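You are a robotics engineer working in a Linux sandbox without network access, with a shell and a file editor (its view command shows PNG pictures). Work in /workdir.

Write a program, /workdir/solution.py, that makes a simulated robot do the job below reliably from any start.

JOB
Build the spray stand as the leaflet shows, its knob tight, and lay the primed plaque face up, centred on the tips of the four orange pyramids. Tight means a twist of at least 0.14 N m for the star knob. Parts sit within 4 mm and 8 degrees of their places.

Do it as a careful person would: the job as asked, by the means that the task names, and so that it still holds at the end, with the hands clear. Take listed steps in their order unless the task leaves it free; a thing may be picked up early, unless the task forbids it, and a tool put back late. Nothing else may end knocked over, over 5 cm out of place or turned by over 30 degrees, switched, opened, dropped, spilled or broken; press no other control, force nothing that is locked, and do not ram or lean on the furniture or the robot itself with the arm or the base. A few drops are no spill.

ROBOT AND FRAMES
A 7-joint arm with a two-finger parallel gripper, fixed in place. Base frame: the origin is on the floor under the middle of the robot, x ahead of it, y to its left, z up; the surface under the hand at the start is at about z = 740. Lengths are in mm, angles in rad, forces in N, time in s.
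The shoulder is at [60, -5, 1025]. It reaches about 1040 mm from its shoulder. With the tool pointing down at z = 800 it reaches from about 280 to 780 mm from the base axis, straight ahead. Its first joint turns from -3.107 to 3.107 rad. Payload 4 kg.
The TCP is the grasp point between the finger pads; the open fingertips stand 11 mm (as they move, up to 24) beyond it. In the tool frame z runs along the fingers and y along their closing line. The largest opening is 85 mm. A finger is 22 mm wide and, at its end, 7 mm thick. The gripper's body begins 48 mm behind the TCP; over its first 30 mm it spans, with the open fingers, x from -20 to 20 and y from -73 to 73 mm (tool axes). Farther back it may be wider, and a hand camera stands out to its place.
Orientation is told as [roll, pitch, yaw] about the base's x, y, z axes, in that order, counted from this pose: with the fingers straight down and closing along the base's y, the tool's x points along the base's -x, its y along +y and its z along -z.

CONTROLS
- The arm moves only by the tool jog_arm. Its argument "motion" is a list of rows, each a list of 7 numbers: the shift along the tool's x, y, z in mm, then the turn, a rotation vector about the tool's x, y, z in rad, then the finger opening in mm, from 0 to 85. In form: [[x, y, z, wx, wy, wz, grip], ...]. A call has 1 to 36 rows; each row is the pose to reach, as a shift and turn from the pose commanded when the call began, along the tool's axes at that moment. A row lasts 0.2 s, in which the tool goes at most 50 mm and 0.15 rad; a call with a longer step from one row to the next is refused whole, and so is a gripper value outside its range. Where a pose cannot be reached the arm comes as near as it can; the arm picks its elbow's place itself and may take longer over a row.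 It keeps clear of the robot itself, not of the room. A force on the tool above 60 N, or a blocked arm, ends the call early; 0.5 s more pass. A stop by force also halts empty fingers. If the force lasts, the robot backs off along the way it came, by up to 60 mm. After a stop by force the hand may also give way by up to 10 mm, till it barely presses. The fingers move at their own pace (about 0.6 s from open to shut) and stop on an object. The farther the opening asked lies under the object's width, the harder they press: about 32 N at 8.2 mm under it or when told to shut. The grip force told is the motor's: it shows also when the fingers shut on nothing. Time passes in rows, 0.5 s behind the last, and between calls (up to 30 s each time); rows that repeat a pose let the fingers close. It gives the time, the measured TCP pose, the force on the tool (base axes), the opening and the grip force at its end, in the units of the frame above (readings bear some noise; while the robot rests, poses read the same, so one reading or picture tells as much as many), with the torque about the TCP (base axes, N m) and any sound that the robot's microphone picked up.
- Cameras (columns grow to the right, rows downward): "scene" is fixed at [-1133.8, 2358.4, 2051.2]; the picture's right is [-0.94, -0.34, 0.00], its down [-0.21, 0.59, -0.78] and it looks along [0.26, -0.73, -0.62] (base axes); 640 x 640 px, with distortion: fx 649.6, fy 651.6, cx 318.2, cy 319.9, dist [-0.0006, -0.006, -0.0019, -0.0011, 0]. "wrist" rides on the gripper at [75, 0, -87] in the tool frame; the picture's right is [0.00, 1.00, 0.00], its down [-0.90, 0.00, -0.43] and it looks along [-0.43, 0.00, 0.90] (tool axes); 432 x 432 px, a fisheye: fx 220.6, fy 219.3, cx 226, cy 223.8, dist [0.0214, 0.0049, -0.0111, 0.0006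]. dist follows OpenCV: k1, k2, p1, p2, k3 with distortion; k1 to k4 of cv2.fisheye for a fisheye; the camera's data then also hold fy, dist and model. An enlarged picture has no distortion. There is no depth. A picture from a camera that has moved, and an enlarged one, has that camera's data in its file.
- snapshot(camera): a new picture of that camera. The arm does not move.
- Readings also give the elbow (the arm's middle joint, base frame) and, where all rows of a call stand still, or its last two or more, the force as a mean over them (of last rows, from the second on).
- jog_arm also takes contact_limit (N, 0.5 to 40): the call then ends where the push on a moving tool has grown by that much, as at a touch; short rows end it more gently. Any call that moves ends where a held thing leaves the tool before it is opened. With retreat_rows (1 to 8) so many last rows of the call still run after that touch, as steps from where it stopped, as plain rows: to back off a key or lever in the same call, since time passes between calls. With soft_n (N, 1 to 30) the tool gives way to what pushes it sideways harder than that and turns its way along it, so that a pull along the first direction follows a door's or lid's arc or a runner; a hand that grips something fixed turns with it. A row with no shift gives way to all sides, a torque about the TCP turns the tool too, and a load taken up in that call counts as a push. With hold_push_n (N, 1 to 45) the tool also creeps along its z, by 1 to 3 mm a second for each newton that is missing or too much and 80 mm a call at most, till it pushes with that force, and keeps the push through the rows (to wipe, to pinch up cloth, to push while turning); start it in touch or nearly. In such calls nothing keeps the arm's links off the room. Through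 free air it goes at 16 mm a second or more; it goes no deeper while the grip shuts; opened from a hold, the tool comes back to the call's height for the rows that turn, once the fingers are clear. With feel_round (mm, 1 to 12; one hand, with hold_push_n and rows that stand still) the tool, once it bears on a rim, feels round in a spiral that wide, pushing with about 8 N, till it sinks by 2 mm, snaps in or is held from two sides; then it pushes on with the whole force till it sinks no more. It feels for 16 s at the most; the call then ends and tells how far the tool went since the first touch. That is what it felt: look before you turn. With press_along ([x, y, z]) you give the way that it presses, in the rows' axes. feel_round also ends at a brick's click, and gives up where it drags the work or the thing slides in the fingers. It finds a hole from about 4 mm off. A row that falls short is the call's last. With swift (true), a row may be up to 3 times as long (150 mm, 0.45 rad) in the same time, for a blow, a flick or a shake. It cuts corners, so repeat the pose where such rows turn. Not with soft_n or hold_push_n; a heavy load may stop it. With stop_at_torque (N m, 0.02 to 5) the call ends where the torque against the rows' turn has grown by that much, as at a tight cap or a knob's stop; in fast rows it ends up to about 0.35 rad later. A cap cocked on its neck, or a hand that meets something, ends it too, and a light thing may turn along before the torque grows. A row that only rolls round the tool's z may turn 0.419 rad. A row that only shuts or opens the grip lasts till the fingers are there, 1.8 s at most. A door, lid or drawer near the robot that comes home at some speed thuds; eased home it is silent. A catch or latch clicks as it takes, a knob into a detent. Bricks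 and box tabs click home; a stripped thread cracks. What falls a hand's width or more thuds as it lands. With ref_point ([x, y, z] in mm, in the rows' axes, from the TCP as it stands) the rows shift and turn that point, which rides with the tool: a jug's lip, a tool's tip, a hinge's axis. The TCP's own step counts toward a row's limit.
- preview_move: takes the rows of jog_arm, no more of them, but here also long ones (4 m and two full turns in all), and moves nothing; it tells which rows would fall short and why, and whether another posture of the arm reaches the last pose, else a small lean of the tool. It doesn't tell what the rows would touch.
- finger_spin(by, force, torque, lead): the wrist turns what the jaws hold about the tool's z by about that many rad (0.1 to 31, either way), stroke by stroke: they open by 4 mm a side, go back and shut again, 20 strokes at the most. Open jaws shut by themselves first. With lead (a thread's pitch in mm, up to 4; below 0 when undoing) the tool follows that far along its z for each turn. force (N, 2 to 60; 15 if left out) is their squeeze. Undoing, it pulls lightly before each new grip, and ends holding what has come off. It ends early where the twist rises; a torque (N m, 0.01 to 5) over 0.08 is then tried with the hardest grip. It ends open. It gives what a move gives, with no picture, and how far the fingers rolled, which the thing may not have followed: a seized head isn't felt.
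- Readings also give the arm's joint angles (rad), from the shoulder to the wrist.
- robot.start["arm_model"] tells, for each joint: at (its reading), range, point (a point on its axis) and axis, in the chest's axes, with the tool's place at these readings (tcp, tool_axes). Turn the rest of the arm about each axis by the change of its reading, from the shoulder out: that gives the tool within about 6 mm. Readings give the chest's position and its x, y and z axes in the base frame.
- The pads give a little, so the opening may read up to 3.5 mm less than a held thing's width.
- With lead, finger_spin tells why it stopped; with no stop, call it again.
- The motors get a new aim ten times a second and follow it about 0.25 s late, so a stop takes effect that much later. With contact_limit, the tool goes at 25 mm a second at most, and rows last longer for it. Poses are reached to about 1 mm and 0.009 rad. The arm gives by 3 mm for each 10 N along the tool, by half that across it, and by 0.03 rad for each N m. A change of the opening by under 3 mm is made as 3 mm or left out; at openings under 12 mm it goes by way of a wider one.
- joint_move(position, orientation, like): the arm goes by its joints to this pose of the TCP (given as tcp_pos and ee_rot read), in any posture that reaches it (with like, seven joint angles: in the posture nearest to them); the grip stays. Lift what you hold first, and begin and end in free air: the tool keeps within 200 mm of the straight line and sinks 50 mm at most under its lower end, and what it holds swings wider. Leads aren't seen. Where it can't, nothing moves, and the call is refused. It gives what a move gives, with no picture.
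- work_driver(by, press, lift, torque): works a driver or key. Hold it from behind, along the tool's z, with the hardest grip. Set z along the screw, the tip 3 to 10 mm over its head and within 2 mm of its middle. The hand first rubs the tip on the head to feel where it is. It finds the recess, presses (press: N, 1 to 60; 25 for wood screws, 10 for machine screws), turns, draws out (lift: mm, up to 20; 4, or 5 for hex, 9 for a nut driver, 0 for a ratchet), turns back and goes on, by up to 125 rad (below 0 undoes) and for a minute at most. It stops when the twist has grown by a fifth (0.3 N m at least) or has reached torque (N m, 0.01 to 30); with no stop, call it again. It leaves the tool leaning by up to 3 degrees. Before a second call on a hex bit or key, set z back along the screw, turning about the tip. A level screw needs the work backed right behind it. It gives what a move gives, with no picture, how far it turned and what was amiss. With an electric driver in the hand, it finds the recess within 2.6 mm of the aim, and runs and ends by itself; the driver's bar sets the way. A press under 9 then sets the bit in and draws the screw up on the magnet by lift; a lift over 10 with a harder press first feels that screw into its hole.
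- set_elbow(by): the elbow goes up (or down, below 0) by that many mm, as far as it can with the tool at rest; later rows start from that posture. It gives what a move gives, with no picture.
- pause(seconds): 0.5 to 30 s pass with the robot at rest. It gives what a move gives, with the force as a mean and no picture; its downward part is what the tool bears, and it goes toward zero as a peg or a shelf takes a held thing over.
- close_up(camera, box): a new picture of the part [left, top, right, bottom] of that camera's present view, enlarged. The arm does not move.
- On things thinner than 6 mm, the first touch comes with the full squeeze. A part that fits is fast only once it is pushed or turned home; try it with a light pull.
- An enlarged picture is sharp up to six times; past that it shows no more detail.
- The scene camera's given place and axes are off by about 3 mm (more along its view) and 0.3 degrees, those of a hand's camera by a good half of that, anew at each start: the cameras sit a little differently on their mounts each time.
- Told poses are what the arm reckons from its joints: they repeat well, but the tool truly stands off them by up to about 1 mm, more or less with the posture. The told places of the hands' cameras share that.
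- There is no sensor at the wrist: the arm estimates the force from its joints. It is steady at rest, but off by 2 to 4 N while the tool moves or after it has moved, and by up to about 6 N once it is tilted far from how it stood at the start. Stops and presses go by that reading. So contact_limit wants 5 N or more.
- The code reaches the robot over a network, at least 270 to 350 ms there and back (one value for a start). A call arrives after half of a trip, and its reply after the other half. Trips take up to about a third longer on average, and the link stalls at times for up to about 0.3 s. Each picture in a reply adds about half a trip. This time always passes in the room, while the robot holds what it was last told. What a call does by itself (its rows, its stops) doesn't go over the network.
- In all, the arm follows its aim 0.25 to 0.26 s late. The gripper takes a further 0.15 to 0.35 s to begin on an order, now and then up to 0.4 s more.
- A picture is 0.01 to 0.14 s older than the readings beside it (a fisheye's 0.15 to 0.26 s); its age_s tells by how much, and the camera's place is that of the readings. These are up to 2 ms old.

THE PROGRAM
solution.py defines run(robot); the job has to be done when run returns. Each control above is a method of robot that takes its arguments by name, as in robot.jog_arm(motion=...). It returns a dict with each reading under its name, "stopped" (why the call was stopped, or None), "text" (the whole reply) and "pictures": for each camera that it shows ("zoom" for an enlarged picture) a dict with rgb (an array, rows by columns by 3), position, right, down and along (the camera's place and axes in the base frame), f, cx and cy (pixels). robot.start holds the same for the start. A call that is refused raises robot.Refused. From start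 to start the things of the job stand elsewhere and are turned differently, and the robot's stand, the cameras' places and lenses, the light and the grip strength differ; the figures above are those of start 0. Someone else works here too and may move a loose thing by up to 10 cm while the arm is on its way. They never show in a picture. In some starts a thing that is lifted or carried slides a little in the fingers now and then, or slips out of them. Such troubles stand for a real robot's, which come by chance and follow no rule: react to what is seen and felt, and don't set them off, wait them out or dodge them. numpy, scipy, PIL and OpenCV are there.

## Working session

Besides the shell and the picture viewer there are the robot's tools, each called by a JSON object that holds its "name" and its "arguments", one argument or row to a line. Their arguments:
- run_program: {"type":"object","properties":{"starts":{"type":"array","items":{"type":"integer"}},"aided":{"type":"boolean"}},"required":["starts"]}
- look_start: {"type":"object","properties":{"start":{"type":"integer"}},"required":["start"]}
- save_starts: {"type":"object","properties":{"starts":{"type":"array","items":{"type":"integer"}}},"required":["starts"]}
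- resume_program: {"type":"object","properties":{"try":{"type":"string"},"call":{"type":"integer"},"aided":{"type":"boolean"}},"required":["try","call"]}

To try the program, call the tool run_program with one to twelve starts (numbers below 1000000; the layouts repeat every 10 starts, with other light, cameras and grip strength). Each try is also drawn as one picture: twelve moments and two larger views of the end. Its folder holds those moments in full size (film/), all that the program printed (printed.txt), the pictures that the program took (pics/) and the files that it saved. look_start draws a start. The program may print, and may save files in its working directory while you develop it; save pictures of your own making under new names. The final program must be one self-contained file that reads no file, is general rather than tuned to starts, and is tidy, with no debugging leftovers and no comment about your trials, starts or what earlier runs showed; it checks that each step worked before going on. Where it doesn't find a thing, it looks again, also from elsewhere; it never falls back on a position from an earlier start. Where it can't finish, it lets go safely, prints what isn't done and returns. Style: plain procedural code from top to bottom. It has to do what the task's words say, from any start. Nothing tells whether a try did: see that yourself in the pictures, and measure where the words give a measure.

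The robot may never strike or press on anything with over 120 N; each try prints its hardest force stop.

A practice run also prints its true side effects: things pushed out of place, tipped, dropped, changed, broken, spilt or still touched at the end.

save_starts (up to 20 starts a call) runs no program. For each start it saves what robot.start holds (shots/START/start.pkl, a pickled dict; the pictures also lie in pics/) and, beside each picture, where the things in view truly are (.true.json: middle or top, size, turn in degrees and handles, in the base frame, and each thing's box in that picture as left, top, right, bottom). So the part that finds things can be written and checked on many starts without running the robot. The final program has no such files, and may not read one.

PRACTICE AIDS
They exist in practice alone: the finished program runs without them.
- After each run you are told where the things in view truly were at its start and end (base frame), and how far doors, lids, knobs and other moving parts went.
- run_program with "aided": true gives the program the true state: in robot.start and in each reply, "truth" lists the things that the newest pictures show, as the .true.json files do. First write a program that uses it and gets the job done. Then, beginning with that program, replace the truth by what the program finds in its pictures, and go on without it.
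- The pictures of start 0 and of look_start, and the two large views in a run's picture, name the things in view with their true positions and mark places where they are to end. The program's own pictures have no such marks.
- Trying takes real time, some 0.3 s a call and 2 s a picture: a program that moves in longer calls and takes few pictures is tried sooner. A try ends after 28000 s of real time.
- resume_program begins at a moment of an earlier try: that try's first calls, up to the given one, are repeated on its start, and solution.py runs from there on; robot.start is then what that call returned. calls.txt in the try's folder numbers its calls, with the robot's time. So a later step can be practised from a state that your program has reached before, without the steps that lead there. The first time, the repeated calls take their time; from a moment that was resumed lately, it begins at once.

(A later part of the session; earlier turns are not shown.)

```bash
cd /workdir; cat src/e_survey.py
```

```text
# ---------------------------------------------------------------- spotting by colour

MAP_CELL = 4.0
MAP = np.moveaxis(np.mgrid[-250:251, -250:251], 0, -1) * MAP_CELL
BAR = np.vstack([circle(41, 24, DISH_REACH)[np.r_[14:24, 0:11]], circle(41, 24, -DISH_REACH)[2:23]])
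# For each kind: its outline from above, the height of that over the table, and the turns to try.
OUTLINES = {"board": (rectangle(*BOARD[:2]), 15, range(0, 180, 2)), "foot": (rectangle(130, 130), 25, range(0, 90, 5)),
            "blue arm": (BAR, 35, range(0, 180, 5)), "white arm": (BAR, 35, range(0, 180, 5)),
            "plaque": (rectangle(146, 178), 54, range(0, 180, 5)), "column": (circle(21), 45, [0]),
            "knob": (circle(17), 22, [0]), "pyramid": (circle(17), 38, [0])}
# How high over the table a kind's origin is when it stands on the board.
ORIGINS = {"board": 15, "foot": 15, "blue arm": 15, "white arm": 15, "plaque": 35,
           "column": 33, "knob": 8, "pyramid": 13}
GREY = {"foot", "plaque", "white arm", "knob"}


def ramp(value, low, high):
    return np.clip((value - low) / (high - low), 0, 1)


def colour_maps(view):
    """How well each pixel suits each kind, by its colour against the wood round it."""
    if not view.get("colours"):
        size = view["rgb"].shape[0]
        hand = np.zeros((size, size), np.uint8)
        for shape, T in view["hand"]:
            points = apply(T, shape["skin"])
            for u, v in project(view, points[length(points - view["pose"][:3, 3]) > 45]).astype(int):
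                cv2.circle(hand, (u, v), 9, 1, -1)
        free = (hand == 0) & (length(np.moveaxis(np.mgrid[:size, :size], 0, -1) - size / 2) < 0.52 * size)
        tone = np.log(blur(view["rgb"], 0.8) + 4) @ [[1 / 3, 1, 1], [1 / 3, 0, -2], [1 / 3, -1, 1]]
        lit = free & (tone[..., 0] > 4.0)
        wood = lit & (np.abs(tone[..., 1] - np.percentile(tone[lit, 1], 75) + 0.02) < 0.19)
        near, far = (blur(np.dstack([tone, wood]) * wood[..., None], sigma) for sigma in (12, 45))
        ground = near + 0.05 * far + 1e-9
        light, warm, red = np.moveaxis(tone - ground[..., :3] / ground[..., 3:], -1, 0)
        grey = ramp(-warm, 0.12, 0.24) * ramp(warm, -0.7, -0.55)
        view["colours"] = {
            "free": free, "wood": wood, "board": wood * np.clip(2 * warm - 3 * light, -0.5, 0.5),
            "shade": ramp(-light, 0.3, 0.6), "edges": ramp(blur(length(np.dstack(slopes(view))), 1.2), 3, 9),
            "foot": grey * ramp(-light, -0.35, -0.1), "plaque": grey * ramp(light, -0.45, -0.2),
            "white arm": grey * ramp(light, -0.35, -0.1), "blue arm": ramp(-warm, 0.5, 0.75),
            "knob": np.maximum(grey * ramp(-light, -0.2, 0.05), ramp(-light, 0.45, 0.8)),
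            "pyramid": ramp(warm + 2 * red, 0.3, 0.7),
            "column": ramp(warm - 1.5 * red, 0.05, 0.2) * ramp(-red, -0.05, 0.02)}
    return view["colours"]


def colour_at(view, points, *names):
    pixels = project(view, points).astype(np.float32)
    return [cv2.remap(colour_maps(view)[name].astype(np.float32), pixels, None, cv2.INTER_LINEAR) for name in names]


def from_above(views, kind, height):
    """One colour map of all views, laid out on the level at that height over the table."""
    total, weight = np.zeros((2, *MAP.shape[:2]), np.float32)
    for view in views:
        eye = view["pose"][:3, 3]
        value, free = colour_at(view, np.dstack([MAP, np.full(total.shape, NOW["table"] + height)]), kind, "free")
        trust = free / (1 + (length(MAP - eye[:2]) / (eye[2] - NOW["table"])) ** 2) ** 5
        total, weight = total + trust * value, weight + trust
    return total / (weight + 2e-4)


def on_bench(points):
    """Which points are over the part of the table where the things of the job can lie."""
    x, y, _ = np.moveaxis(apply(inverse(NOW["board"]), points), -1, 0)
    return (np.abs(x) < 650) & (y > -400) & (y < 190 + np.maximum(0, np.abs(x) - 260))


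def spot(kind, views, count):
    """The likeliest poses of a kind, with their scores: its colour inside its outline, none round it."""
    outline, height, yaws = OUTLINES[kind]
    suits, size = from_above(views, kind, height), int(length(outline).max() / MAP_CELL) + 8
    scores, band = [], cv2.getStructuringElement(cv2.MORPH_ELLIPSE, (9, 9))
    for yaw in yaws:
        corners = (outline @ turn(0, 0, yaw * DEG)[:2, :2].T / MAP_CELL + size)[:, ::-1]
        inside = cv2.fillPoly(np.zeros((2 * size + 1,) * 2, np.float32), [np.rint(corners).astype(np.int32)], 1)
        ring = cv2.dilate(inside, band) - inside
        inside -= cv2.erode(inside, band) * (size > 20)
        scores.append(cv2.filter2D(suits, -1, inside / inside.sum() - ring / ring.sum()))
    best, found = np.max(scores, 0) * (length(MAP - SHOULDER[:2]) < 900), []
    if kind != "board":
        best *= on_bench(np.dstack([MAP, best]))
        similar = [t for t in others() if t["known"] and (t["kind"] == kind or {kind, t["kind"]} <= GREY)]
        best *= (widened(height_map(similar), 6) <= widened(height_map([]), 6))[cells_of(MAP)]
    for _ in range(count):
        i, j = np.unravel_index(best.argmax(), best.shape)
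        yaw = yaws[np.argmax([score[i, j] for score in scores])] * DEG
        found.append((best[i, j], shift(*MAP[i, j], NOW["table"] + ORIGINS[kind]) @ turn(0, 0, yaw)))
        best[length(MAP - MAP[i, j]) < 40] = 0
    return found


def spot_leaning(thing, views, count):
    """The likeliest poses of a large part that may lean on something, by its colour and edges in all views.

    Poses are drawn at random and lowered onto the floor or the stand; the best of each sort are varied again and again.
    """
    shape, cell, size = SHAPES[thing["kind"]], 5.0, np.array([140, 140, 52])
    corner = np.array([*placed(thing, "middle")[:2] - cell * size[:2] / 2, NOW["table"]])
    grid = (corner + cell * np.moveaxis(np.indices(size), 0, -1)).reshape(size[0], -1, 3)
    known, suits = [t for t in others(thing) if t["known"]], 0
    pale = bodies_of([t for t in NOW["fixtures"] + known if t["kind"] in ("leaflet", "white arm", "plaque")])
    for view in views:
        view = dict(view, hand=view["hand"] + pale, colours=None)
        colour, shade, edges, free = colour_at(view, grid, thing["kind"], "shade", "edges", "free")
        suits += (np.array([np.maximum(colour, 0.3 * shade), edges]) - 0.3) * free / len(views)
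    suits = np.pad((suits * on_bench(grid)).reshape(2, *size), ((0, 0), (0, 1), (0, 1), (0, 1)))
    levels = np.array([height_map([t for t in known if not aloft(t)]), height_map(known)])
    rng = np.random.default_rng(0)
    body = np.vstack([rng.permutation(p)[:120] for p in (shape["skin"], shape["edges"][:, :3])]) - shape["middle"]
    places = grid.reshape(-1, 3)[rng.choice(np.argsort(-suits[0, :-1, :-1, :-1], None)[:9000], 20000)]
    turns, level = Rotation.from_quat(rng.normal(size=(len(places), 4))), rng.integers(2, size=len(places))
    for spread in np.geomspace(14, 1.5, 30):
        points = body @ turns.inv().as_matrix() + places[:, None]
        rise = (levels[(level[:, None], *cells_of(points))] - points[..., 2]).max(1)[:, None] * UP
        index = np.clip(np.rint((points + rise[:, None] - corner) / cell).astype(int), -1, size)
        scores = suits[(np.arange(len(body)) // 120, *np.moveaxis(index, -1, 0))].mean(1)
        ranked, places = np.argsort(-scores), places + rise
        sorts = np.rint(np.hstack([places / 50, 2 * turns.apply(UP), turns.apply(shape["axis"])]))[ranked]
        best = ranked[np.sort(np.unique(sorts, axis=0, return_index=True)[1])[:100]]
        parents, jolt = np.repeat(best, 60), spread * rng.normal(size=(len(best) * 60, 6))
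        jolt[::60] = 0
        places, turns = places[parents] + jolt[:, :3], Rotation.from_rotvec(jolt[:, 3:] / 80) * turns[parents]
        level = level[parents]
    found = []
    for place, rotation in zip(places[::60], turns[::60]):
        T = shift(*place) @ turn(*rotation.as_rotvec()) @ shift(*-shape["middle"])
        if all(length(apply(U, shape["middle"]) - place) > 30 or abs(U[:3, 2] @ T[:3, 2]) < 0.85 for U in found):
            found.append(T)
    return found[:count]


# ---------------------------------------------------------------- finding

def calibrate_camera():
    """Work out where the camera truly sits on the hand, from its picture of the open fingers."""
    for _ in range(3):
        view = dict(close_look(apply(tool_pose(), np.array([[0, -45, 0], [0, 45, 0]])), 12), hand=[])
        steps = np.arange(-9, 9.1, 1.5)
        poses = [view["tool"] @ shift(*s) for s in lattice(steps[1:-1], steps[2:-2], steps)]
        T, share, _ = best_fit(open_hand_outline(), poses, np.zeros((1, 3)), [view], [], 3,
                               loose=np.array([9, 9, 9, 1e-4, 1e-4, 1e-4]), reaches=(1.5, 1, 1, 0.7, 0.5))
        if share > 0.6:
            NOW["mount"][:3, 3] -= (inverse(view["tool"]) @ T)[:3, 3]
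            return
        travel(from_polar(*to_polar(NOW["aim"]) + [0.15, 0, 0, 0, 0, 0.5]))
    print("The camera's place on the hand could not be checked.")


def look_down_on(point, variant=0):
    """A wide picture from high over a point; a variant looks from elsewhere."""
    side = (0, 1, -1)[variant % 3]
    radius = np.clip(length((point - SHOULDER)[:2]) - 130 - 50 * abs(side), 380, 540)
    travel(from_polar(azimuth(point) + 0.15 * side, radius, NOW["table"] + 330 - 50 * abs(side), 0, -0.2, -0.8 * side))
    return wide_look()


def survey(variant=0, steps=(-300, 0, 330), middle=None):
    """Wide pictures from places along the board."""
    places = (NOW["board"][:3, 3] if middle is None else middle) + np.outer(steps, NOW["board"][:3, 0])
    nearest_first = 1 if length(places[0] - NOW["aim"][:3, 3]) < length(places[-1] - NOW["aim"][:3, 3]) else -1
    return [look_down_on(place, variant) for place in places[::nearest_first]]


def find_board():
    """Look round from the start pose till the board shows. Returns pictures that cover it."""
    ahead, views = azimuth(NOW["aim"][:3, 3]), []
    for sweep in (0, 0.55, -0.55, -1.1, 1.1):
        views.append(look_down_on(from_polar(ahead + sweep, 600, 0, 0, 0, 0)[:3, 3]))
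        score, NOW["board"] = spot("board", views, 1)[0]
        if score > 0.2:
            views += survey()
            T = spot("board", views, 1)[0][1]
            T, share, _ = fit(SHAPES["board"], T, views, loose=NO_TILT, reaches=(10, 8, 5, 3, 2, 1.5))
            if share > 0.35:
                NOW["board"] = T if T[:2, 1] @ T[:2, 3] > 0 else T @ turn(0, 0, PI)
                NOW["table"] = T[2, 3] - BOARD[2]
                NOW["fixtures"] = [{"kind": "board", "pose": NOW["board"]},
                                   {"kind": "leaflet", "pose": NOW["board"] @ shift(0, 190, -BOARD[2])}]
                NOW["bare"] = from_above(views, "wood", 0) > 0.5
                return views
    raise DeadEnd("the board was not found")


def measure(thing, guess, variant=0):
    """Look closely for a thing at a guessed pose; the foot counts with all that is on it. True if it is there."""
    kind, group = thing["kind"], NOW["stand"] if thing is NOW["stand"][0] else [thing]
    shape = joined_shape(group) if len(group) > 1 else SHAPES[kind]
    around = [t for t in others(*group) if t["known"]]
    guess = twin_like(SHAPES[kind], guess, thing["pose"])
    views = two_looks(apply(guess, shape["skin"][::7]), guess[:3, 2] if shape["large"] else UP, around, variant)
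    T, share = locate(shape, guess, views, around) if views else (guess, 0)
    mistaken = any(alike(shape, T, t["pose"], 15, PI) for t in around if t["kind"] == kind)
    if mistaken or share < SURE - (0.07 if kind in ("column", "knob") else 0.15):
        return False
    thing["dropped"] = False
    change = T @ inverse(thing["pose"])
    for member in group:
        member["pose"] = change @ member["pose"]
    thing["known"] = alike(shape, T, guess, 14, 4) or measure(thing, T, variant)
    return thing["known"]


def by_colour(thing, views, variant=0):
    guesses = [guess for score, guess in spot(thing["kind"], views, 3) if score > 0.15]
    return any(measure(thing, guess, variant) for guess in guesses)


def resting_poses(thing, T):
    """T, lowered onto what lies under it; over the stand also onto the floor below and to the thing's own place."""
    skin = apply(T, SHAPES[thing["kind"]]["skin"])
    large = [t for t in others(thing) if SHAPES[t["kind"]]["large"]]
    top, floor = (height_map(things)[cells_of(skin)] for things in (large, [t for t in large if not aloft(t)]))
    levels = np.percentile(top, 60), np.percentile(floor, 60), np.percentile(top, 85)
    poses = [raised(T, level - skin[:, 2].min()) for level in levels]
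    if thing["kind"] in PLACES and length((place_of(thing["kind"]) - T)[:2, 3]) < 20:
        poses.insert(0, raised(T, place_of(thing["kind"])[2, 3] + 12 - T[2, 3]))
    return [U for k, U in enumerate(poses) if all(abs(U[2, 3] - V[2, 3]) > 15 for V in poses[:k])]


def look_for(thing):
    """Look for a thing where it was and below that, then by its colour. True if it is found."""
    last, large = thing["pose"], SHAPES[thing["kind"]]["large"]
    guesses = [last] + [T for T in resting_poses(thing, last) if abs(T[2, 3] - last[2, 3]) > 15]
    if any(measure(thing, T) for T in guesses[:1 if large else None]):
        return True
    if large and thing["kind"] != "foot":
        views = [view for variant in range(3) for view in survey(variant, (-190, 0, 190), placed(thing, "middle"))]
        guesses = spot_leaning(thing, views, 4)
        thing["pose"] = guesses[0]
        if any(measure(thing, T, variant) for variant in (0, 1) for T in guesses[:4 - 2 * variant]):
            return True
        thing["pose"] = last
    return by_colour(thing, survey())


def find(thing):
    """Make sure of a thing's pose. If it isn't seen at once, comb the places round it and look from elsewhere."""
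    last, large = thing["pose"], SHAPES[thing["kind"]]["large"]
    if thing["known"] or look_for(thing):
        return
    for x, y in sorted(lattice(*[np.arange(-126, 127, 42)] * 2), key=length)[:1 if large else 37]:
        if any(measure(thing, T, 1) for T in resting_poses(thing, shift(x, y, 0) @ last)):
            return
    if not any(by_colour(thing, survey(variant), variant) for variant in (1, 2)):
        raise DeadEnd(f"the {thing['kind']} was not found")


def find_parts():
    NOW["things"] = []
    views = find_board()
    for kind in ("foot", "plaque", "blue arm", "white arm", "column", "knob", *["pyramid"] * 4):
        NOW["things"].append({"kind": kind, "pose": spot(kind, views, 1)[0][1], "known": True})
    NOW["stand"] = all_of("foot")
    for thing in sorted(NOW["things"], key=lambda t: azimuth(t["pose"][:3, 3])):
        if not measure(thing, thing["pose"]):
            thing["known"] = False
            by_colour(thing, views, 1)
    ground = height_map([])
    gaps = [headroom(ground, t["pose"], SHAPES[t["kind"]]["corners"]) for t in NOW["things"] if t["known"]]
    rise = np.median([gap for gap in gaps if abs(gap) < 4] or [0])
    NOW["table"] += rise
    for fixture in NOW["fixtures"]:
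        fixture["pose"] = raised(fixture["pose"], rise)
    for thing in NOW["things"]:
        find(thing)
    foot, plaque = NOW["things"][:2]
    foot["pose"] = twin_like(SHAPES["foot"], foot["pose"], NOW["board"])
    NOW["fixtures"].append({"kind": "strips", "pose": plaque["pose"]})
```

```bash
cd /workdir; cat src/f_grasp.py
```

```text
# ---------------------------------------------------------------- planning grips

STANDOFF, HARDEST = 45.0, 9.0
# The stages by which a part is brought upright, from the last one back: what of it points up
# as it is let go, and the leans of the grips by which it must then be easy to take again.
ARM_STAGES = [(UP, [0]), ((0, 0.707, 0.707), []), ((0, 0.996, -0.087), [0]), (-UP, [180])]
STAGES = {"column": [(UP, [0]), ((1, 0, 0), [40, 45, 50])], "blue arm": ARM_STAGES, "white arm": ARM_STAGES,
          "knob": [(UP, [0]), ((0, 0.5, 0.866), []), ((0, 1, 0), [45, 60]), (-UP, [130])],
          "pyramid": [(UP, [0]), ((0.375, 0, 0.927), []), (SHAPES["pyramid"]["rests"][1], [-65])],
          "plaque": [(UP, [0]), ((1, 0, 0), [45, -45]), ((-1, 0, 0), [45, -45]), (-UP, [135, -135])]}


def grip(cost, tip, yaw, width, lean=0, roll=0):
    """Two ways, the camera on either side, to hold a part with the fingertips round its point `tip`."""
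    frame = shift(*tip) @ turn(0, 0, yaw * DEG) @ DOWN @ turn(roll * DEG, 0, 0) @ turn(0, lean * DEG, 0)
    return [{"cost": cost, "width": width, "lean": lean,
             "hold": inverse(frame @ turn(0, 0, flip) @ shift(0, 0, -fingertip(width)))} for flip in (0, PI)]


def corner_drop(lean):
    return 11 * abs(np.sin(lean * DEG))


def arm_grips(top, under, leans):
    """Across the middle or beside it, from above or below; and across the thickness of an arm on its side."""
    grips = [g for lean in leans for g in grip(lean / 8, (0, 0, top + corner_drop(lean)), 0, 34, lean)]
    grips += grip(2, (0, 0, under), 0, 34, 180) + grip(3, (27, 0, 4), 0, 34) + grip(3, (27, 0, 15), 0, 34, 180)
    for lean in (20, 35, 50):
        depth = 2.5 + corner_drop(lean)
        for cost, x, way in ((3, 0, lean), (4, 22, lean), (4, 22, -lean)):
            grips += grip(cost + lean / 50, (x, 0, depth), 0, 34, way)
            grips += grip(cost + lean / 50, (x, 0, ARM - depth), 0, 34, 180 - way)
    for side in (1, -1):
        grips += grip(4, (27, 0, 9.5), 0, 36, 180, 15 * side) + grip(4, (27, 0, 8), 0, 36, 0, 15 * side)
        grips += [g for lean in (0, 30, -30) for g in grip(2 + abs(lean) / 30, (33, 0, 10), 0, ARM, lean, 90 * side)]
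    return grips


GRIPS = {
    "column": [g for lean in (0, 15, 30, 40, 45, 50) for depth in (17, 23)
               for g in grip(lean / 25 + (depth == 17) * lean / 60, (0, 0, COLUMN / 2 - depth), 0, 34, lean)]
    + grip(2, (-8, 0, 0), 0, 34, 90),
    "blue arm": arm_grips(2.5, 14, (0, 15, 30)),
    "white arm": arm_grips(22, 24, (0, 12)),
    "knob": [g for lean in (0, 15, 30) for yaw, width in ((0, 33), (15, 34.5), (30, 36), (45, 34.5))
             for g in grip(lean / 15 + 0.3 * (yaw > 0), (0, 0, 5 + corner_drop(lean) / 2), yaw, width, lean)]
    + [g for lean, z in ((45, 10.3), (60, 11.5), (90, 10.5), (130, 7))
       for g in grip(3, (4.5, 2.6, z), 30, 35.5, lean)] + grip(3, (0, 0, 11.5), 30, 35.5, 180),
    # A standing pyramid is held by a ridge and the arch across from it, a fallen one by its top leg.
    "pyramid": [g for cost, tip, width, lean, roll in (
        (0, (2.2, 0, 16.4), 30, 0, -30), (1, (2.9, 0, 13.7), 31, 0, -20),
        (2, (2.5, 0, 15.3), 30.5, 15, -26), (2, (2.5, 0, 15.3), 30.5, -15, -26),
        (3, (2.4, 0, 15), 30.5, 0, -20), (5, (2, 0, 16.2), 30, 0, -20), (5, (0.9, 0, 18.9), 30, 0, -32.5))
        for g in grip(cost, tip, 90, width, lean, roll)]
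    + [g for cost, tip, lean in (
        (2, (17.1, -1.1, -1.3), -65), (2, (13, -0.5, 0.5), -90), (2.5, (16.8, -0.3, 6.7), -110),
        (3, (16.8, -0.3, 6.7), -128), (4, (16.8, -0.3, 6.7), -145)) for g in grip(cost, tip, -6.3, 14, lean, -5.8)],
    "plaque": [g for lean in (0, -15, 15, -30, 30) for x, y, yaw in ((0, 72.8, 0), (-56.3, 27, 90), (56.3, 27, 90))
               for g in grip(abs(lean) / 25 + yaw / 180, (x, y, 2.5 + corner_drop(lean)), yaw, 33, lean)]
    + [g for lean, z in ((45, 10.3), (-45, 10.3), (135, 9.5), (-135, 9.5), (180, 16.5))
       for g in grip(2, (0, 72.8, z), 0, 33, lean)]
    # A plaque on edge is held across its thickness.
    + [g for side in (1, -1) for cost, x, y, yaw in (
        (3, 51, -10, 90), (4, 51, -50, 90), (4, 53, 40, 90), (4.5, 50, -66, 45), (4.5, 52, 68, 135))
       for g in grip(cost, (side * x, y, PLAQUE / 2), side * yaw, PLAQUE, 0, 90)]}


def room_among(things):
    """For margins from wide to narrow: a cost, the tops of the things, and the floor under those that are aloft."""
    top, floor = height_map(things), height_map([t for t in things if not aloft(t)])
    return [(cost, widened(top, margin), widened(floor, margin))
            for cost, margin in ((0, 12), (0.4, 8), (1.2, 4), (3, 2))]


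def clearance(points, top, floor):
    """Like headroom, but low points may pass under what is aloft."""
    cells, z = cells_of(points), points[:, 2]
    return (z - np.where(z < NOW["table"] + CEILING - 4, floor[cells], top[cells])).min()


def crowding(room, T, width, opening):
    """0 if the hand has ample room at T and on its way there, more if it has little; infinite if none."""
    wide = hand_shape(opening)["skin"]
    points = apply(T, np.vstack([hand_shape(width)["skin"], wide, wide - [0, 0, STANDOFF / 2]]))
    for cost, top, floor in room:
        if clearance(points, top, floor) > 1.2 and headroom(top, T @ shift(0, 0, -STANDOFF), wide) > 1.2:
            return cost
    return np.inf


def easiest(poses, way, room):
    """Of several poses of a part, the first preferred, the one that is easiest for this grip: (cost, pose, opening)."""
    options, best = [], (np.inf, None, None)
    for pose in poses:
        T = pose @ inverse(way["hold"])
        if T[2, 2] < -0.05:
            misses = sum(apart(T, F)[0] < 10 and abs(T[:3, 1] @ F[:3, 1]) > 0.98 for F in NOW["misses"])
            slant = 1 + T[2, 2] + 8 * (1 + T[2, 2]) ** 4
            cost = strain(T) + strain(raised(T @ shift(0, 0, -STANDOFF), 30)) + slant + 1.5 * misses
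            options.append((cost + length((pose - poses[0])[:3, 3]) / 200, pose, T))
    for cost, pose, T in sorted(options, key=lambda o: o[0]):
        for extra, opening in ((0, way["width"] + 15), (1, way["width"] + 8)):
            if cost + extra < best[0]:
                total = cost + extra + crowding(room, T, way["width"], opening)
                best = min(best, (total, pose, opening), key=lambda o: o[0])
    return best


def plan(thing, goals, obstacles, upright_grip=False):
    """The best way to take a thing and to set it down at one of the goals; its cost is infinite if there is none."""
    shape, room, best = SHAPES[thing["kind"]], room_among(obstacles), {"cost": np.inf}
    sunk = -headroom(height_map([]), thing["pose"], shape["corners"])
    starts = [raised(thing["pose"], sunk * (0 < sunk < 3)) @ twin for twin in shape["twins"]]
    goals = [goal @ twin for goal in goals for twin in shape["twins"]]
    for way in sorted(GRIPS[thing["kind"]], key=lambda g: g["cost"]):
        if way["cost"] < best["cost"] and not (upright_grip and way["lean"]):
            taking, start, opening = easiest(starts, way, room)
            if way["cost"] + taking < best["cost"]:
                leaving, goal, release = easiest(goals, way, room)
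                if way["cost"] + taking + leaving < best["cost"]:
                    best = dict(way, cost=way["cost"] + taking + leaving, start=start, opening=opening,
                                goal=goal, release=release)
    return best


def stretch(place):
    """0 for a place at the easiest reach, more for one that is nearer or farther."""
    return abs(length((place - SHOULDER)[:2]) - 540) / 100


def free_places(thing, up=UP):
    """Poses with this side up on the board or the table, well clear of the other things and of the stand to be."""
    shape, ground = SHAPES[thing["kind"]], height_map([])
    uneven = (widened(ground, 10) > -widened(-ground, 10)) | (ground > NOW["table"] + 20)
    space = distance_from(uneven | (height_map(others(thing) + stand_to_be()) > ground))
    bare, options = cv2.erode(np.uint8(NOW["bare"]), np.ones((21, 21))), []
    rest = with_up(shape, np.array(up), 0, np.zeros(3))
    rest = raised(rest, -apply(rest, shape["corners"])[:, 2].min())
    turned = [turn(0, 0, yaw_of(NOW["board"]) + k * PI / 4) @ rest
              for k in np.arange(0, 8, 0.5 if shape["large"] else 1)]
    turned = [T for k, T in enumerate(turned) if not any(alike(shape, T, U, 1, 0.1) for U in turned[:k])]
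    for x, y in lattice(np.arange(-480, 481, 20), np.arange(-280, 101, 20)):
        place = apply(NOW["board"], np.array([x, y, 0]))
        place[2] = ground[cells_of(place)]
        cell = tuple(np.clip(np.rint((place[:2] - MAP[0, 0]) / MAP_CELL).astype(int), 0, len(MAP) - 1))
        distance = length((place - placed(thing, "middle"))[:2])
        if distance > 60 and space[cells_of(place)] > 15 and (place[2] > NOW["table"] + 5 or bare[cell]):
            poses = [shift(*place) @ T for T in turned]
            clear = np.array([space[cells_of(apply(T, shape["edges"][::3, :3]))].min() for T in poses])
            if clear.max() > 6:
                cost = distance / 200 + stretch(place) + 60 / min(clear.max(), 50)
                options.append((cost, place, [T for T, c in zip(poses, clear) if c > max(6, clear.max() - 15)]))
    chosen = []
    for option in sorted(options, key=lambda o: o[0]):
        if len(chosen) < (24 if shape["large"] else 6) and all(length(option[1] - other[1]) > 55 for other in chosen):
            chosen.append(option)
    return [T for _, _, poses in chosen for T in poses]


def way_to_park(thing, obstacles):
    """A plan to move a thing to a free place, upright or as nearly so as can be; None if there is none."""
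    kind, room = thing["kind"], room_among(obstacles + stand_to_be())
    for up, leans in STAGES[kind]:
        if up[2] < 1 and tilt_of(thing["pose"]) < np.arccos(up[2]) * (0.4 if SHAPES[kind]["large"] else 1) - 0.3:
            break
        ways = [way for way in GRIPS[kind] if way["lean"] in leans]
        goals = [T for T in free_places(thing, up) if not ways or any(
            easiest([T @ twin for twin in SHAPES[kind]["twins"]], way, room)[0] < 2.5 for way in ways)]
        way = plan(thing, goals, obstacles)
        if way["cost"] < np.inf:
            return way
    return None


def way_to_push(thing, obstacles):
    """Tool poses between which the shut fingertips push a thing toward the open; None if there are none."""
    skin, middle, hollow = placed(thing, "skin"), placed(thing, "middle"), thing["kind"] == "pyramid"
    room, room_before = room_among(obstacles), room_among(obstacles + [thing])
    _, top, floor = room[-1]
    space = np.minimum(distance_from(top > skin[:, 2].min() + 18), 90) / 25
    frames = [turn(0, 0, side) @ turn(lean * DEG, 0, 0) @ turn(0, 0, heading) @ DOWN @ shift(0, 0, -fingertip(0))
              for lean in (0, 12, 25, 40, 55) for side in np.arange(12 if lean else 1) * PI / 6
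              for heading in np.arange(8) * PI / 4]
    frames = [raised(T, -apply(T, hand_shape(0)["skin"])[:, 2].min()) for T in frames]
    frames = [(strain(shift(*middle) @ T) + 2 * (1 + T[2, 2]), T) for T in frames]
    options = []
    for way in at_height(circle(1, 16), 0):
        steps = np.arange(15, 151, 15)
        free = np.cumprod([clearance(skin + s * way, top, floor) > -3 for s in steps])
        ahead = skin[np.abs((skin - middle) @ np.cross(way, UP)) < 18]
        behind = ((middle - ahead) @ way).max()
        start = middle - (behind + 17) * way
        if any(length((start - F[:3, 3])[:2]) < 20 for F in NOW["vain_pushes"]):
            continue
        for run in steps[free > 0][1::2]:
            end = middle + run * way
            gain = space[cells_of(end)] - space[cells_of(middle)] + stretch(middle) - stretch(end)
            options += [(cost + height / 8 + run / 60 + 3 * max(0, -T[:3, 2] @ way) - gain,
                         shift(*start[:2], skin[:, 2].min() + height) @ T, (run + 10 + hollow * (behind - 5)) * way)
                        for cost, T in frames for height in (3.5, 13) if gain > 0.3 and cost < np.inf]
    for _, T, run in sorted(options, key=lambda o: o[0]):
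        if crowding(room_before[-2:], T, 0, 0) < np.inf and all(
                crowding(room[-2:], U, 0, 0) + strain(U) < np.inf for U in line(shift(*run) @ T, T, 12)):
            return T, shift(*run) @ T
    return None


# ---------------------------------------------------------------- taking and setting down

def approach(T, back, stages, limit=8):
    """Near T in stages from the side `back`, making up for the arm's lag. Returns how far off a touch stopped it."""
    for left in stages:
        for _ in range(3):
            before, lag = tool_pose(), NOW["aim"][:3, 3] - tool_pose()[:3, 3]
            stopped = slide(shift(*lag + left * back) @ T, 10, contact_limit=limit)
            if not stopped or apart(before, tool_pose())[0] < 1.5:
                break
        if stopped:
            break
    return (tool_pose()[:3, 3] - T[:3, 3]) @ back


def seen_near(shape, T, place, radius, things):
    """Fit a shape that stands at about T to pictures of its edges round a place, taken from here."""
    edges = apply(T, shape["edges"][:, :3])
    views = looks_at(edges[length((edges - place)[:, :2]) < radius], 10)
    if not views:
        return T, 0.0
    return fit(shape, T, views, things, np.array([3, 3, 0.02, 2e-4, 2e-4, 0.1]), reaches=(3, 2, 1.5, 1, 0.7))[:2]


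def aimed_anew(goal, radius):
    """A goal on the stand, put right by a look at the stand from where the hand is now."""
    foot = NOW["stand"][0]
    T, share = seen_near(joined_shape(NOW["stand"]), foot["pose"], goal[:3, 3], radius, others(*NOW["stand"]))
    moved = apply(T @ inverse(foot["pose"]), goal[:3, 3]) - goal[:3, 3]
    if share < 0.3 or length(moved) > 3:
        foot["known"] = False
        raise Trouble("the stand is not where it was")
    return shift(*moved) @ goal


def check_hold():
    """Measure how the held thing sits in the fingers."""
    kind, tool = NOW["held"]["kind"], tool_pose()
    shape, guess = SHAPES[kind], tool @ NOW["hold"]
    edges = apply(NOW["hold"], shape["edges"][:, :3])
    views = looks_at(apply(tool, edges[length(edges[:, :2] - [20, 0]) < 62]), 10)
    views = [dict(view, hand=view["hand"][:1]) for view in views]
    loose = np.array([2, 0.6, 2, 0.03, 0.1, 0.3 if kind == "knob" else 0.03])
    best = fit(shape, guess, views, (), loose, tool)
    if best[1] < SURE:
        pivot, steps, askew = tool @ shift(0, 0, 15), np.arange(-15, 15.1, 1.5), np.array([-5, 0, 5])
        poses = [pivot @ turn(*angles * DEG) @ inverse(pivot) @ guess
                 for angles in lattice(askew, np.arange(-45, 46, 3), askew)]
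        shifts = lattice(steps, [-1.5, 0, 1.5], steps) @ tool[:3, :3].T
        slid = best_fit(shape, poses, shifts, views, (), 8, loose=np.maximum(2 * loose, 0.1), axes=tool)
        best = max(best, slid, key=evidence)
    if best[1] < SURE - 0.2:
        raise Trouble(f"the {kind} doesn't sit in the fingers as it should")
    NOW["hold"] = inverse(tool) @ best[0]


def grasp(thing, way):
    """Go to a thing, check that it is still there, and shut the fingers on it."""
    kind, T = thing["kind"], way["start"] @ inverse(way["hold"])
    standoff = T @ shift(0, 0, -STANDOFF)
    travel(raised(standoff, 25), way["opening"])
    thing["known"] = False
    if slide(standoff, contact_limit=8):
        NOW["misses"].append(T)
        raise Trouble(f"something is in the way over the {kind}")
    pose, share = seen_near(SHAPES[kind], way["start"], T[:3, 3], 75, others(thing))
    if share < SURE - 0.22 or apart(pose @ inverse(way["hold"]), T)[0] > 4:
        NOW["misses"].append(T)
        raise Trouble(f"the {kind} is not where it was")
    T = pose @ inverse(way["hold"])
    if approach(T, -T[:3, 2], (30, 12, 0)) < 2.5:
        set_gap(0)
    if abs(NOW["reply"]["finger_gap"] - way["width"]) > 3.5:
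        NOW["misses"].append(T)
        set_gap(way["opening"])
        slide(standoff, 15)
        raise Trouble(f"the fingers missed the {kind}")
    NOW.update(held=thing, hold=way["hold"], width=way["width"], release=way["release"])


def take(thing, way):
    """Grasp a thing and lift it, first drawing it out if it lies under the cross arms."""
    grasp(thing, way)
    skin = placed(thing, "skin")
    low = skin[skin[:, 2] < NOW["table"] + CEILING - 5]
    roofed = widened(height_map([t for t in others() if aloft(t)]), 6) > NOW["table"] + CEILING
    out = unit((thing["pose"] - NOW["stand"][0]["pose"])[:3, 3] * [1, 1, 0])
    needed = next((s for s in range(0, 120, 6) if not roofed[cells_of(low + s * out)].any()), 0)
    if needed:
        slide(raised(NOW["aim"], 3))
        slide(shift(*needed * out) @ NOW["aim"], 10, contact_limit=10)
    slide(raised(NOW["aim"], 20), 10)


def let_go():
    """Open the fingers and draw them back."""
    NOW["held"] = None
    set_gap(NOW["release"])
    slide(NOW["aim"] @ shift(0, 0, -STANDOFF), 15)


def hover(goal, height):
    """Carry the held thing to this height over its goal, and measure how it is held."""
    for _ in range(3):
        before = NOW["hold"]
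        travel(raised(goal @ inverse(before), height))
        check_hold()
        if near(inverse(before), inverse(NOW["hold"]), 4, 0.08):
            return


def set_down(goal, in_dish=False):
    """Lower the held thing onto its goal, let go, and see where it has come to rest."""
    thing = NOW["held"]
    for leeway in (3.5, 12):
        hover(goal, 26)
        aim = aimed_anew(goal, 50) if in_dish else goal
        if approach(aim @ inverse(NOW["hold"]), UP, (14, 5, 0), 6) < leeway:
            let_go()
            find(thing)
            return
    raise Trouble(f"the {thing['kind']} met something on its way down")


def push(thing, start, end):
    before = placed(thing, "middle")
    travel(raised(start @ shift(0, 0, -STANDOFF), 25), 0)
    thing["known"] = False
    if not slide(start @ shift(0, 0, -STANDOFF), contact_limit=8) and approach(start, -start[:3, 2], (12, 0)) < 6:
        approach(end, unit((start - end)[:3, 3]), (0,))
    run = (NOW["aim"] - start)[:3, 3] * [1, 1, 0]
    slide(shift(*-6 * unit(run)) @ NOW["aim"])
    slide(NOW["aim"] @ shift(0, 0, -STANDOFF), 15)
    thing["pose"] = shift(*run - 10 * unit(run)) @ thing["pose"]
    find(thing)
    if length(placed(thing, "middle") - before) < 8:
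        NOW["vain_pushes"].append(start @ shift(0, 0, fingertip(0)))
        raise Trouble(f"the {thing['kind']} did not give way to a push")


def park(thing):
    """Move a thing to a free place. If it can't be taken, push it into the open or move what is in the way."""
    neighbours = [t for t in others(thing, *NOW["stand"]) if t["known"] and gap_between(t, thing) < 90]
    for mover in [thing] + sorted(neighbours, key=lambda t: gap_between(t, thing)):
        without = others(thing, mover)
        if mover is not thing and not (way_to_park(thing, without) or way_to_push(thing, without)):
            continue
        way = way_to_park(mover, others(mover))
        if way:
            take(mover, way)
            return set_down(way["goal"])
        way = way_to_push(mover, others(mover))
        if way:
            return push(mover, *way)
    thing["known"] = False
    raise DeadEnd(f"there is no way to take the {thing['kind']}")


def fetch(thing, goals, upright_grip=False):
    """Take a thing so that it can be set down at one of the goals, which is returned."""
    for attempt in range(7):
        way = plan(thing, goals, others(thing), upright_grip)
        if way["cost"] < HARDEST + 3 * attempt:
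            take(thing, way)
            return way["goal"]
        park(thing)
    raise Trouble(f"there is no way to bring the {thing['kind']} to its place")
```

```bash
cd /workdir; cat src/g_job.py; cat dev/trace.py; cat dev/sum.sh
```

```text
# ---------------------------------------------------------------- the job

def mounted(kind):
    return any(t["kind"] == kind for t in NOW["stand"])


def sits_at(thing, goal, distance, degrees):
    return thing["known"] and alike(SHAPES[thing["kind"]], thing["pose"], goal, distance, degrees * DEG)


def dishes(arms):
    yaw = yaw_of(NOW["stand"][0]["pose"])
    return [shift(*apply(arm["pose"], np.array([side * DISH_REACH, 0, DISH_FLOOR]))) @ turn(0, 0, yaw)
            for arm in arms for side in (1, -1)]


def clear_room():
    """Move what lies where the hand could no longer get at it once the cross arms are on."""
    pyramids = [{"kind": "pyramid", "pose": dish} for dish in dishes(stand_to_be()[1:3])]
    roofed = widened(height_map(stand_to_be()), 8) > NOW["table"] + CEILING
    for thing in all_of("knob") + all_of("pyramid"):
        if thing["known"]:
            later = others(thing, *all_of("blue arm"), *all_of("white arm")) + stand_to_be() + pyramids
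            if roofed[cells_of(placed(thing, "skin"))].any() or (
                    gap_between(thing, NOW["stand"][0]) < 100
                    and plan(thing, free_places(thing), later)["cost"] > HARDEST / 2):
                park(thing)


def feel_way_down():
    """Where the held part has caught on an edge, feel round till it sinks."""
    jog([NOW["aim"]] * 2, hold_push_n=8, feel_round=3, press_along=(-UP @ NOW["aim"][:3, :3]).tolist())


def slip_over_post(kind):
    thing = all_of(kind)[0]
    find(thing)
    if not sits_at(thing, place_of(kind), 2.5, 6):
        goal = fetch(thing, [place_of(kind)])
        bottom = goal[2, 3] + SHAPES[kind]["corners"][:, 2].min() + (kind == "white arm") * ARM / 2
        to_post = NOW["stand"][0]["pose"][2, 3] + POST_TOP - bottom
        for _ in range(3):
            hover(goal, to_post + STUD_TOP - POST_TOP + 16)
            T = aimed_anew(goal, 130) @ inverse(NOW["hold"])
            if 2 < approach(T, UP, (to_post + 18, to_post + 5, 14, -0.5), 10) < to_post + 2:
                feel_way_down()
            if approach(T, UP, (-0.5,), 10) < 2:
                break
        else:
            raise Trouble(f"the {kind} doesn't go over the post")
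        let_go()
        find(thing)
        if not sits_at(thing, place_of(kind), 2.5, 6):
            raise Trouble(f"the {kind} is not seated")
    thing["pose"] = shift(*(place_of(kind) - thing["pose"])[:3, 3]) @ thing["pose"]
    NOW["stand"].append(thing)


def start_on_stud(knob):
    """Bring the knob down over the stud's plain tip, to where the thread begins."""
    goal = fetch(knob, [place_of("knob") @ turn(0, 0, a * DEG) for a in (0, 20, 40)], upright_grip=True)
    to_stud = STUD_TOP - PLATE - COLUMN - BOSS
    for _ in range(3):
        hover(goal, to_stud + 16)
        if length(NOW["hold"][:2, 3]) > 2 or length(NOW["hold"][:2, 2]) > 0.06:
            raise Trouble("the knob sits askew in the fingers")
        T = aimed_anew(goal, 45) @ inverse(NOW["hold"])
        if approach(T, UP, (to_stud + 8, to_stud + 1, to_stud, to_stud - 5.5), 6) > to_stud - 4:
            feel_way_down()
        if tool_pose()[2, 3] - T[2, 3] < to_stud - 4:
            return
    raise Trouble("the knob doesn't go over the stud")


def screw_on_knob():
    knob, seat = all_of("knob")[0], place_of("knob")
    find(knob)
    if length((knob["pose"] - seat)[:2, 3]) < 3 and abs(knob["pose"][2, 3] - seat[2, 3] - 3) < 7:
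        pose = shift(*seat[:2, 3], knob["pose"][2, 3]) @ turn(0, 0, yaw_of(knob["pose"]))
        way = plan(dict(knob, pose=pose), [pose], others(knob), upright_grip=True)
        if way["cost"] == np.inf:
            raise Trouble("there is no room for the fingers at the knob")
        grasp(knob, way)
    else:
        start_on_stud(knob)
    NOW["held"], stopped = None, None
    for _ in range(5):
        NOW["reply"] = NOW["robot"].finger_spin(by=25, force=15, torque=TWIST, lead=PITCH)
        NOW["aim"], stopped = tool_pose(), NOW["reply"]["stopped"]
        if stopped:
            break
    knob["pose"] = tool_pose() @ NOW["hold"]
    let_go()
    find(knob)
    if "torque asked for" not in str(stopped) or apart(knob["pose"], seat)[0] > 2.5:
        raise Trouble("the knob is not tight")
    NOW["stand"].append(knob)
    for arm in NOW["stand"][2:4]:
        measure(arm, arm["pose"])


def set_pyramids():
    pyramids, plaque, places = all_of("pyramid"), all_of("plaque")[0], dishes(NOW["stand"][2:4])
    for _ in range(10):
        empty = [dish for dish in places if not any(sits_at(t, dish, 2.6, 5) for t in pyramids)]
        if not empty:
            return
        find(plaque)
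        if placed(plaque, "corners")[:, 2].max() > NOW["table"] + CEILING:
            park(plaque)
        for thing in pyramids:
            find(thing)
        empty = [dish for dish in places if not any(sits_at(t, dish, 2.6, 5) for t in pyramids)]
        loose = [t for t in pyramids if not any(sits_at(t, dish, 2.6, 5) for dish in places)]
        astray = [t for t in loose if aloft(t)]
        if len(astray) > 1:
            park(astray[0])
        elif loose:
            distances = np.array([[apart(t["pose"], dish)[0] for dish in empty] for t in loose])
            pairs = [(loose[i], empty[j]) for i, j in zip(*linear_sum_assignment(distances ** 2))]
            thing, dish = max(pairs, key=lambda p: length((p[1][:3, 3] - SHOULDER)[:2]))
            if astray:
                thing, dish = astray[0], min(empty, key=lambda T: apart(T, astray[0]["pose"])[0])
            set_down(fetch(thing, [dish]), in_dish=True)
    raise Trouble("the pyramids don't stand in their dishes")


def lay_plaque():
    plaque, foot = all_of("plaque")[0], NOW["stand"][0]["pose"]
    tips = np.mean([apply(t["pose"], PYRAMID * UP) for t in all_of("pyramid")], 0)
    goal = shift(*(tips + foot[:3, 3])[:2] / 2, tips[2]) @ turn(0, 0, yaw_of(foot))
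    find(plaque)
    if not sits_at(plaque, goal, 2.4, 3):
        set_down(fetch(plaque, [goal]))
    if not sits_at(plaque, goal, 2.4, 3):
        for pyramid in all_of("pyramid"):
            pyramid["known"] = sits_at(plaque, goal, 8, 3)
        raise Trouble("the plaque doesn't lie centred on the pyramids")


def put_down():
    """Lay what is still in the fingers on a free place, and note that what is near a dropped thing may have moved."""
    thing, NOW["width"] = NOW["held"], 0
    NOW["reply"] = NOW["robot"].pause(seconds=1)
    way, goal = {"hold": NOW["hold"], "width": NOW["reply"]["finger_gap"]}, None
    if way["width"] > 3:
        for up in (UP, thing["pose"][2, :3]):
            goals = [T @ twin for T in free_places(thing, up) for twin in SHAPES[thing["kind"]]["twins"]]
            goal = easiest(goals, way, room_among(others()))[1] if goal is None else goal
    try:
        if goal is not None:
            travel(raised(goal @ inverse(NOW["hold"]), 30))
            approach(goal @ inverse(NOW["hold"]), UP, (0,), 6)
        elif way["width"] > 3:
            approach(resting_poses(thing, thing["pose"])[0] @ inverse(NOW["hold"]), UP, (0,), 6)
    finally:
        let_go()
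        thing.update(pose=resting_poses(thing, thing["pose"])[0], dropped=goal is None)
        for other in others(thing, *NOW["stand"]):
            other["known"] &= gap_between(other, thing) > 30


def recover():
    """Empty the hand, get it clear, and look again for what may have moved."""
    NOW["aim"] = tool_pose()
    if NOW["held"]:
        put_down()
    elif headroom(height_map(others()), NOW["aim"], carried_points()) < 5:
        NOW["gap"] = min(85, NOW["reply"]["finger_gap"] + 8)
        slide(NOW["aim"] @ shift(0, 0, -STANDOFF), 15, contact_limit=12)
    for thing in sorted(NOW["things"], key=lambda t: -SHAPES[t["kind"]]["radius"]):
        if not thing["known"]:
            look_for(thing)


def do_what_is_left():
    if not NOW["ready"]:
        swing_to(from_polar(azimuth(NOW["aim"][:3, 3]), 480, NOW["table"] + 320, 0, 0, 0))
        set_gap(85)
        calibrate_camera()
        find_parts()
        NOW["ready"] = True
    find(NOW["stand"][0])
    for kind in ("column", "blue arm", "white arm"):
        if not mounted(kind):
            if kind != "column":
                clear_room()
            slip_over_post(kind)
    if not mounted("knob"):
        screw_on_knob()
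    set_pyramids()
    lay_plaque()


def give_up():
    try:
        if NOW["held"]:
            put_down()
        travel(raised(NOW["aim"], 100))
    except (Trouble, NOW["robot"].Refused) as trouble:
        print(f"The hand may not be clear: {trouble}.")
    left = [f"the {kind}" for kind in PLACES if not mounted(kind)]
    if left or not all(any(sits_at(t, dish, 2.6, 5) for t in all_of("pyramid")) for dish in dishes(NOW["stand"][2:4])):
        left.append("the pyramids")
    print(f"Not done: {', '.join(left + ['the plaque'])} could not be put in place.")


def run(robot):
    NOW.update(robot=robot, reply=robot.start, lens=robot.start["pictures"]["wrist"], gap=85, table=740.0,
               held=None, things=[], stand=[], fixtures=[], misses=[], vain_pushes=[], ready=False)
    NOW["aim"] = tool_pose()
    NOW["mount"] = inverse(tool_pose()) @ camera_pose(NOW["lens"])
    patience = 20
    while patience > 0:
        try:
            if NOW["ready"]:
                recover()
            do_what_is_left()
            look_down_on(NOW["board"][:3, 3])
            print("Done: the stand is built, its knob is tight and the plaque lies on the pyramids.")
            return
        except (Trouble, robot.Refused) as trouble:
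            print(f"Setback: {trouble}.")
            patience -= 5 if isinstance(trouble, DeadEnd) else 1
    give_up()


# ---- dev tracing
import pickle, time, builtins, traceback, os
LOG=open('log.txt','w'); T00=time.process_time(); COUNT=[0]; WALL=time.time(); KEEP=[]
np.set_printoptions(precision=2,suppress=True,linewidth=200)
def log(*a): builtins.print('%5.0f'%NOW['reply'].get('clock',0) if 'reply' in NOW else '',*a,file=LOG,flush=True)
def print(*a): log('PRINT',*a,'[call %d]'%NOW['robot'].n); builtins.print(*a)
def ps(T): return '[%.1f %.1f %.1f | yaw %.1f tilt %.1f]'%(*T[:3,3],yaw_of(T)/DEG,tilt_of(T)/DEG)
def kind_of(shape): return next((k for k,s in SHAPES.items() if s is shape),'stand')
def overlay(view,shape,T,things=()):
    im=(255*(view['rgb'][...,::-1]/255.)**0.7).astype(np.uint8).copy(); bl=view['hand']+bodies_of(things)
    _,px,_,_=seen_edges(view,shape,T,bl); _,off,clear,_=match_edges(view,shape,T,bl,1.0)
    hits=np.minimum(1,2*clear)*np.exp(-(off/(0.55+shape['radius']/300))**2)
    for (u,v),h in zip(px,hits): cv2.circle(im,(int(round(u*8)),int(round(v*8))),8,(0,255,0) if h>.5 else (0,0,255),-1,cv2.LINE_AA,3)
    return im
def dump(tag,shape,T,views,things,share,guess,extra=''):
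    COUNT[0]+=1; name='v%03d_%s_%s'%(COUNT[0],tag,kind_of(shape).replace(' ','_'))
    if views: cv2.imwrite(name+'.jpg',np.hstack([overlay(v,shape,T,things) for v in views]))
    log(name,'share %.2f'%share,ps(T),'d',(apply(T,shape['middle'])-apply(guess,shape['middle'])).round(1),'rot',(rotvec(T@inverse(guess))/DEG).round(1),'n',len(views),extra)
    pickle.dump(dict(tag=tag,kind=kind_of(shape),T=T,guess=guess,things=[dict(t) for t in things],stand=[dict(t) for t in NOW.get('stand',[])],gap=NOW['reply']['finger_gap'],held=NOW['held'] and (NOW['held']['kind'],NOW['hold']),
        views=[{k:x for k,x in v.items() if k not in('hand','slopes','maps','colours')} for v in views]),open(name+'.pkl','wb'))
def save_state(tag):
    pickle.dump({k:v for k,v in NOW.items() if k not in ('robot','reply')},open('state_%s_%d.pkl'%(tag,NOW['robot'].n),'wb'))
_locate=locate
def locate(shape,guess,views,things):
    t=time.process_time(); T,q=_locate(shape,guess,views,things); dump('locate',shape,T,views,things,q,guess,'%.0fs'%(time.process_time()-t)); return T,q
_fit=fit; FITS=[]
def fit(shape,T,views,*a,**k):
    r=_fit(shape,T,views,*a,**k); FITS.append((r,views)); del FITS[:-30]; return r
_seen_near=seen_near
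def seen_near(shape,T,place,radius,things):
    FITS.clear(); U,q=_seen_near(shape,T,place,radius,things); dump('near',shape,U,FITS[-1][1] if FITS else [],things,q,T); return U,q
_check_hold=check_hold
def check_hold():
    FITS.clear(); H=NOW['hold']; sh=SHAPES[NOW['held']['kind']]
    try: _check_hold()
    finally:
        r,views=max(FITS,key=lambda f:f[0][2]); N=inverse(tool_pose())@r[0]
        dump('hold',sh,r[0],views,[],r[1],tool_pose()@H,'gap %.1f'%NOW['reply']['finger_gap'])
_plan=plan
def plan(thing,*a,**k):
    t=time.process_time(); w=_plan(thing,*a,**k)
    log('plan',thing['kind'],ps(thing['pose']),'cost %.2f'%w['cost'],*([] if w['cost']==np.inf else ['lean',w['lean'],'w',w['width'],w['opening'],w['release'],'goal',ps(w['goal'])]),'%.1fs'%(time.process_time()-t)); return w
_jog=jog
def jog(poses,gap=None,**o):
    r=_jog(poses,gap,**o)
    if r or o or gap is not None: log('  jog',len(poses),gap,o,'err',(tool_pose()-poses[-1])[:3,3].round(1),'F',NOW['reply']['wrist_force'],'gap',NOW['reply']['finger_gap'],r and r[:70])
    return r
_spot=spot
def spot(kind,views,count,*a):
    r=_spot(kind,views,count,*a); log('spot',kind,[('%.2f'%s,ps(T)) for s,T in r]); return r
_find_parts=find_parts
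def find_parts():
    _find_parts(); log('board',ps(NOW['board']),'table',NOW['table'],'mount',NOW['mount'][:3,3])
class Spy:
    def __init__(s,r): s.r=r; s.start=r.start; s.Refused=r.Refused; s.n=0
    def __getattr__(s,k):
        def f(**a):
            if time.time()-WALL>globals().get('MINUTES',25)*60: raise RuntimeError('watchdog')
            s.n+=1; r=getattr(s.r,k)(**a)
            if k=='finger_spin': log('call',s.n,'spin',a,r['tcp_pos'],r['finger_gap'],r['stopped'],[l for l in r['text'].split('\n') if 'roll' in l or 'sound' in l])
            elif 'sound' in r.get('text',''): log('call',s.n,[l for l in r['text'].split('\n') if 'sound' in l])
            if 'feel_round' in a: log('FEEL',r['text'][:400].replace('\n',' | '))
            if 'left the tool' in str(r.get('stopped')): log('SLIP at',r['tcp_pos'],'gap',r['finger_gap'],r['stopped'])
            return r
        return f
def _step(name):
    inner=globals()[name]
    def f(*a,**k):
        log('==== STEP',name,[x['kind'] if isinstance(x,dict) else x for x in a],'after call',NOW['robot'].n)
        if name not in ('park','put_down'): save_state(name)
        return inner(*a,**k)
    globals()[name]=f
for _n in ('slip_over_post','screw_on_knob','set_pyramids','lay_plaque','park','put_down'): _step(_n)
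_run=run
def run(robot):
    try: _run(Spy(robot))
    except Exception: print(traceback.format_exc()[-900:])
    log('cpu %.0f'%(time.process_time()-T00),'calls',NOW['robot'].n)
    for t in NOW['things']: log('END',t['kind'],ps(t['pose']))
_spot_leaning=spot_leaning
def spot_leaning(thing,views,count):
    t=time.process_time(); r=_spot_leaning(thing,views,count); COUNT[0]+=1
    log('v%03d_leaning'%COUNT[0],thing['kind'],[(apply(T,SHAPES[thing['kind']]['middle']).round().tolist(),T[2,:3].round(1).tolist()) for T in r],'%.0fs'%(time.process_time()-t))
    pickle.dump(dict(thing=NOW['things'].index(thing) if False else [k for k,x in enumerate(NOW['things']) if x is thing][0],now={k:v for k,v in NOW.items() if k not in ('robot','reply')},gap=NOW['reply']['finger_gap'],
        views=[{k:x for k,x in v.items() if k not in('hand','slopes','maps','colours')} for v in views]),open('v%03d_leaning.pkl'%COUNT[0],'wb'))
    return r
#!/bin/bash
r=${1:-$(ls -d /workdir/runs/* | tail -1)}; date +%H:%M
grep "DROP\|SLIP\|PRINT\|FEEL\|leaning\|locate_\(blue\|white\|plaque\)\|STEP park\| plan .*tilt [1-9][0-9].* goal" $r/log.txt | grep -v "slipped in" | sed 's/ d \[.*//; s/ clock.*//; s/ after call//; s/==== STEP //; s/ w [0-9. ]* goal/ goal/' | cut -c1-${W:-150}
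```

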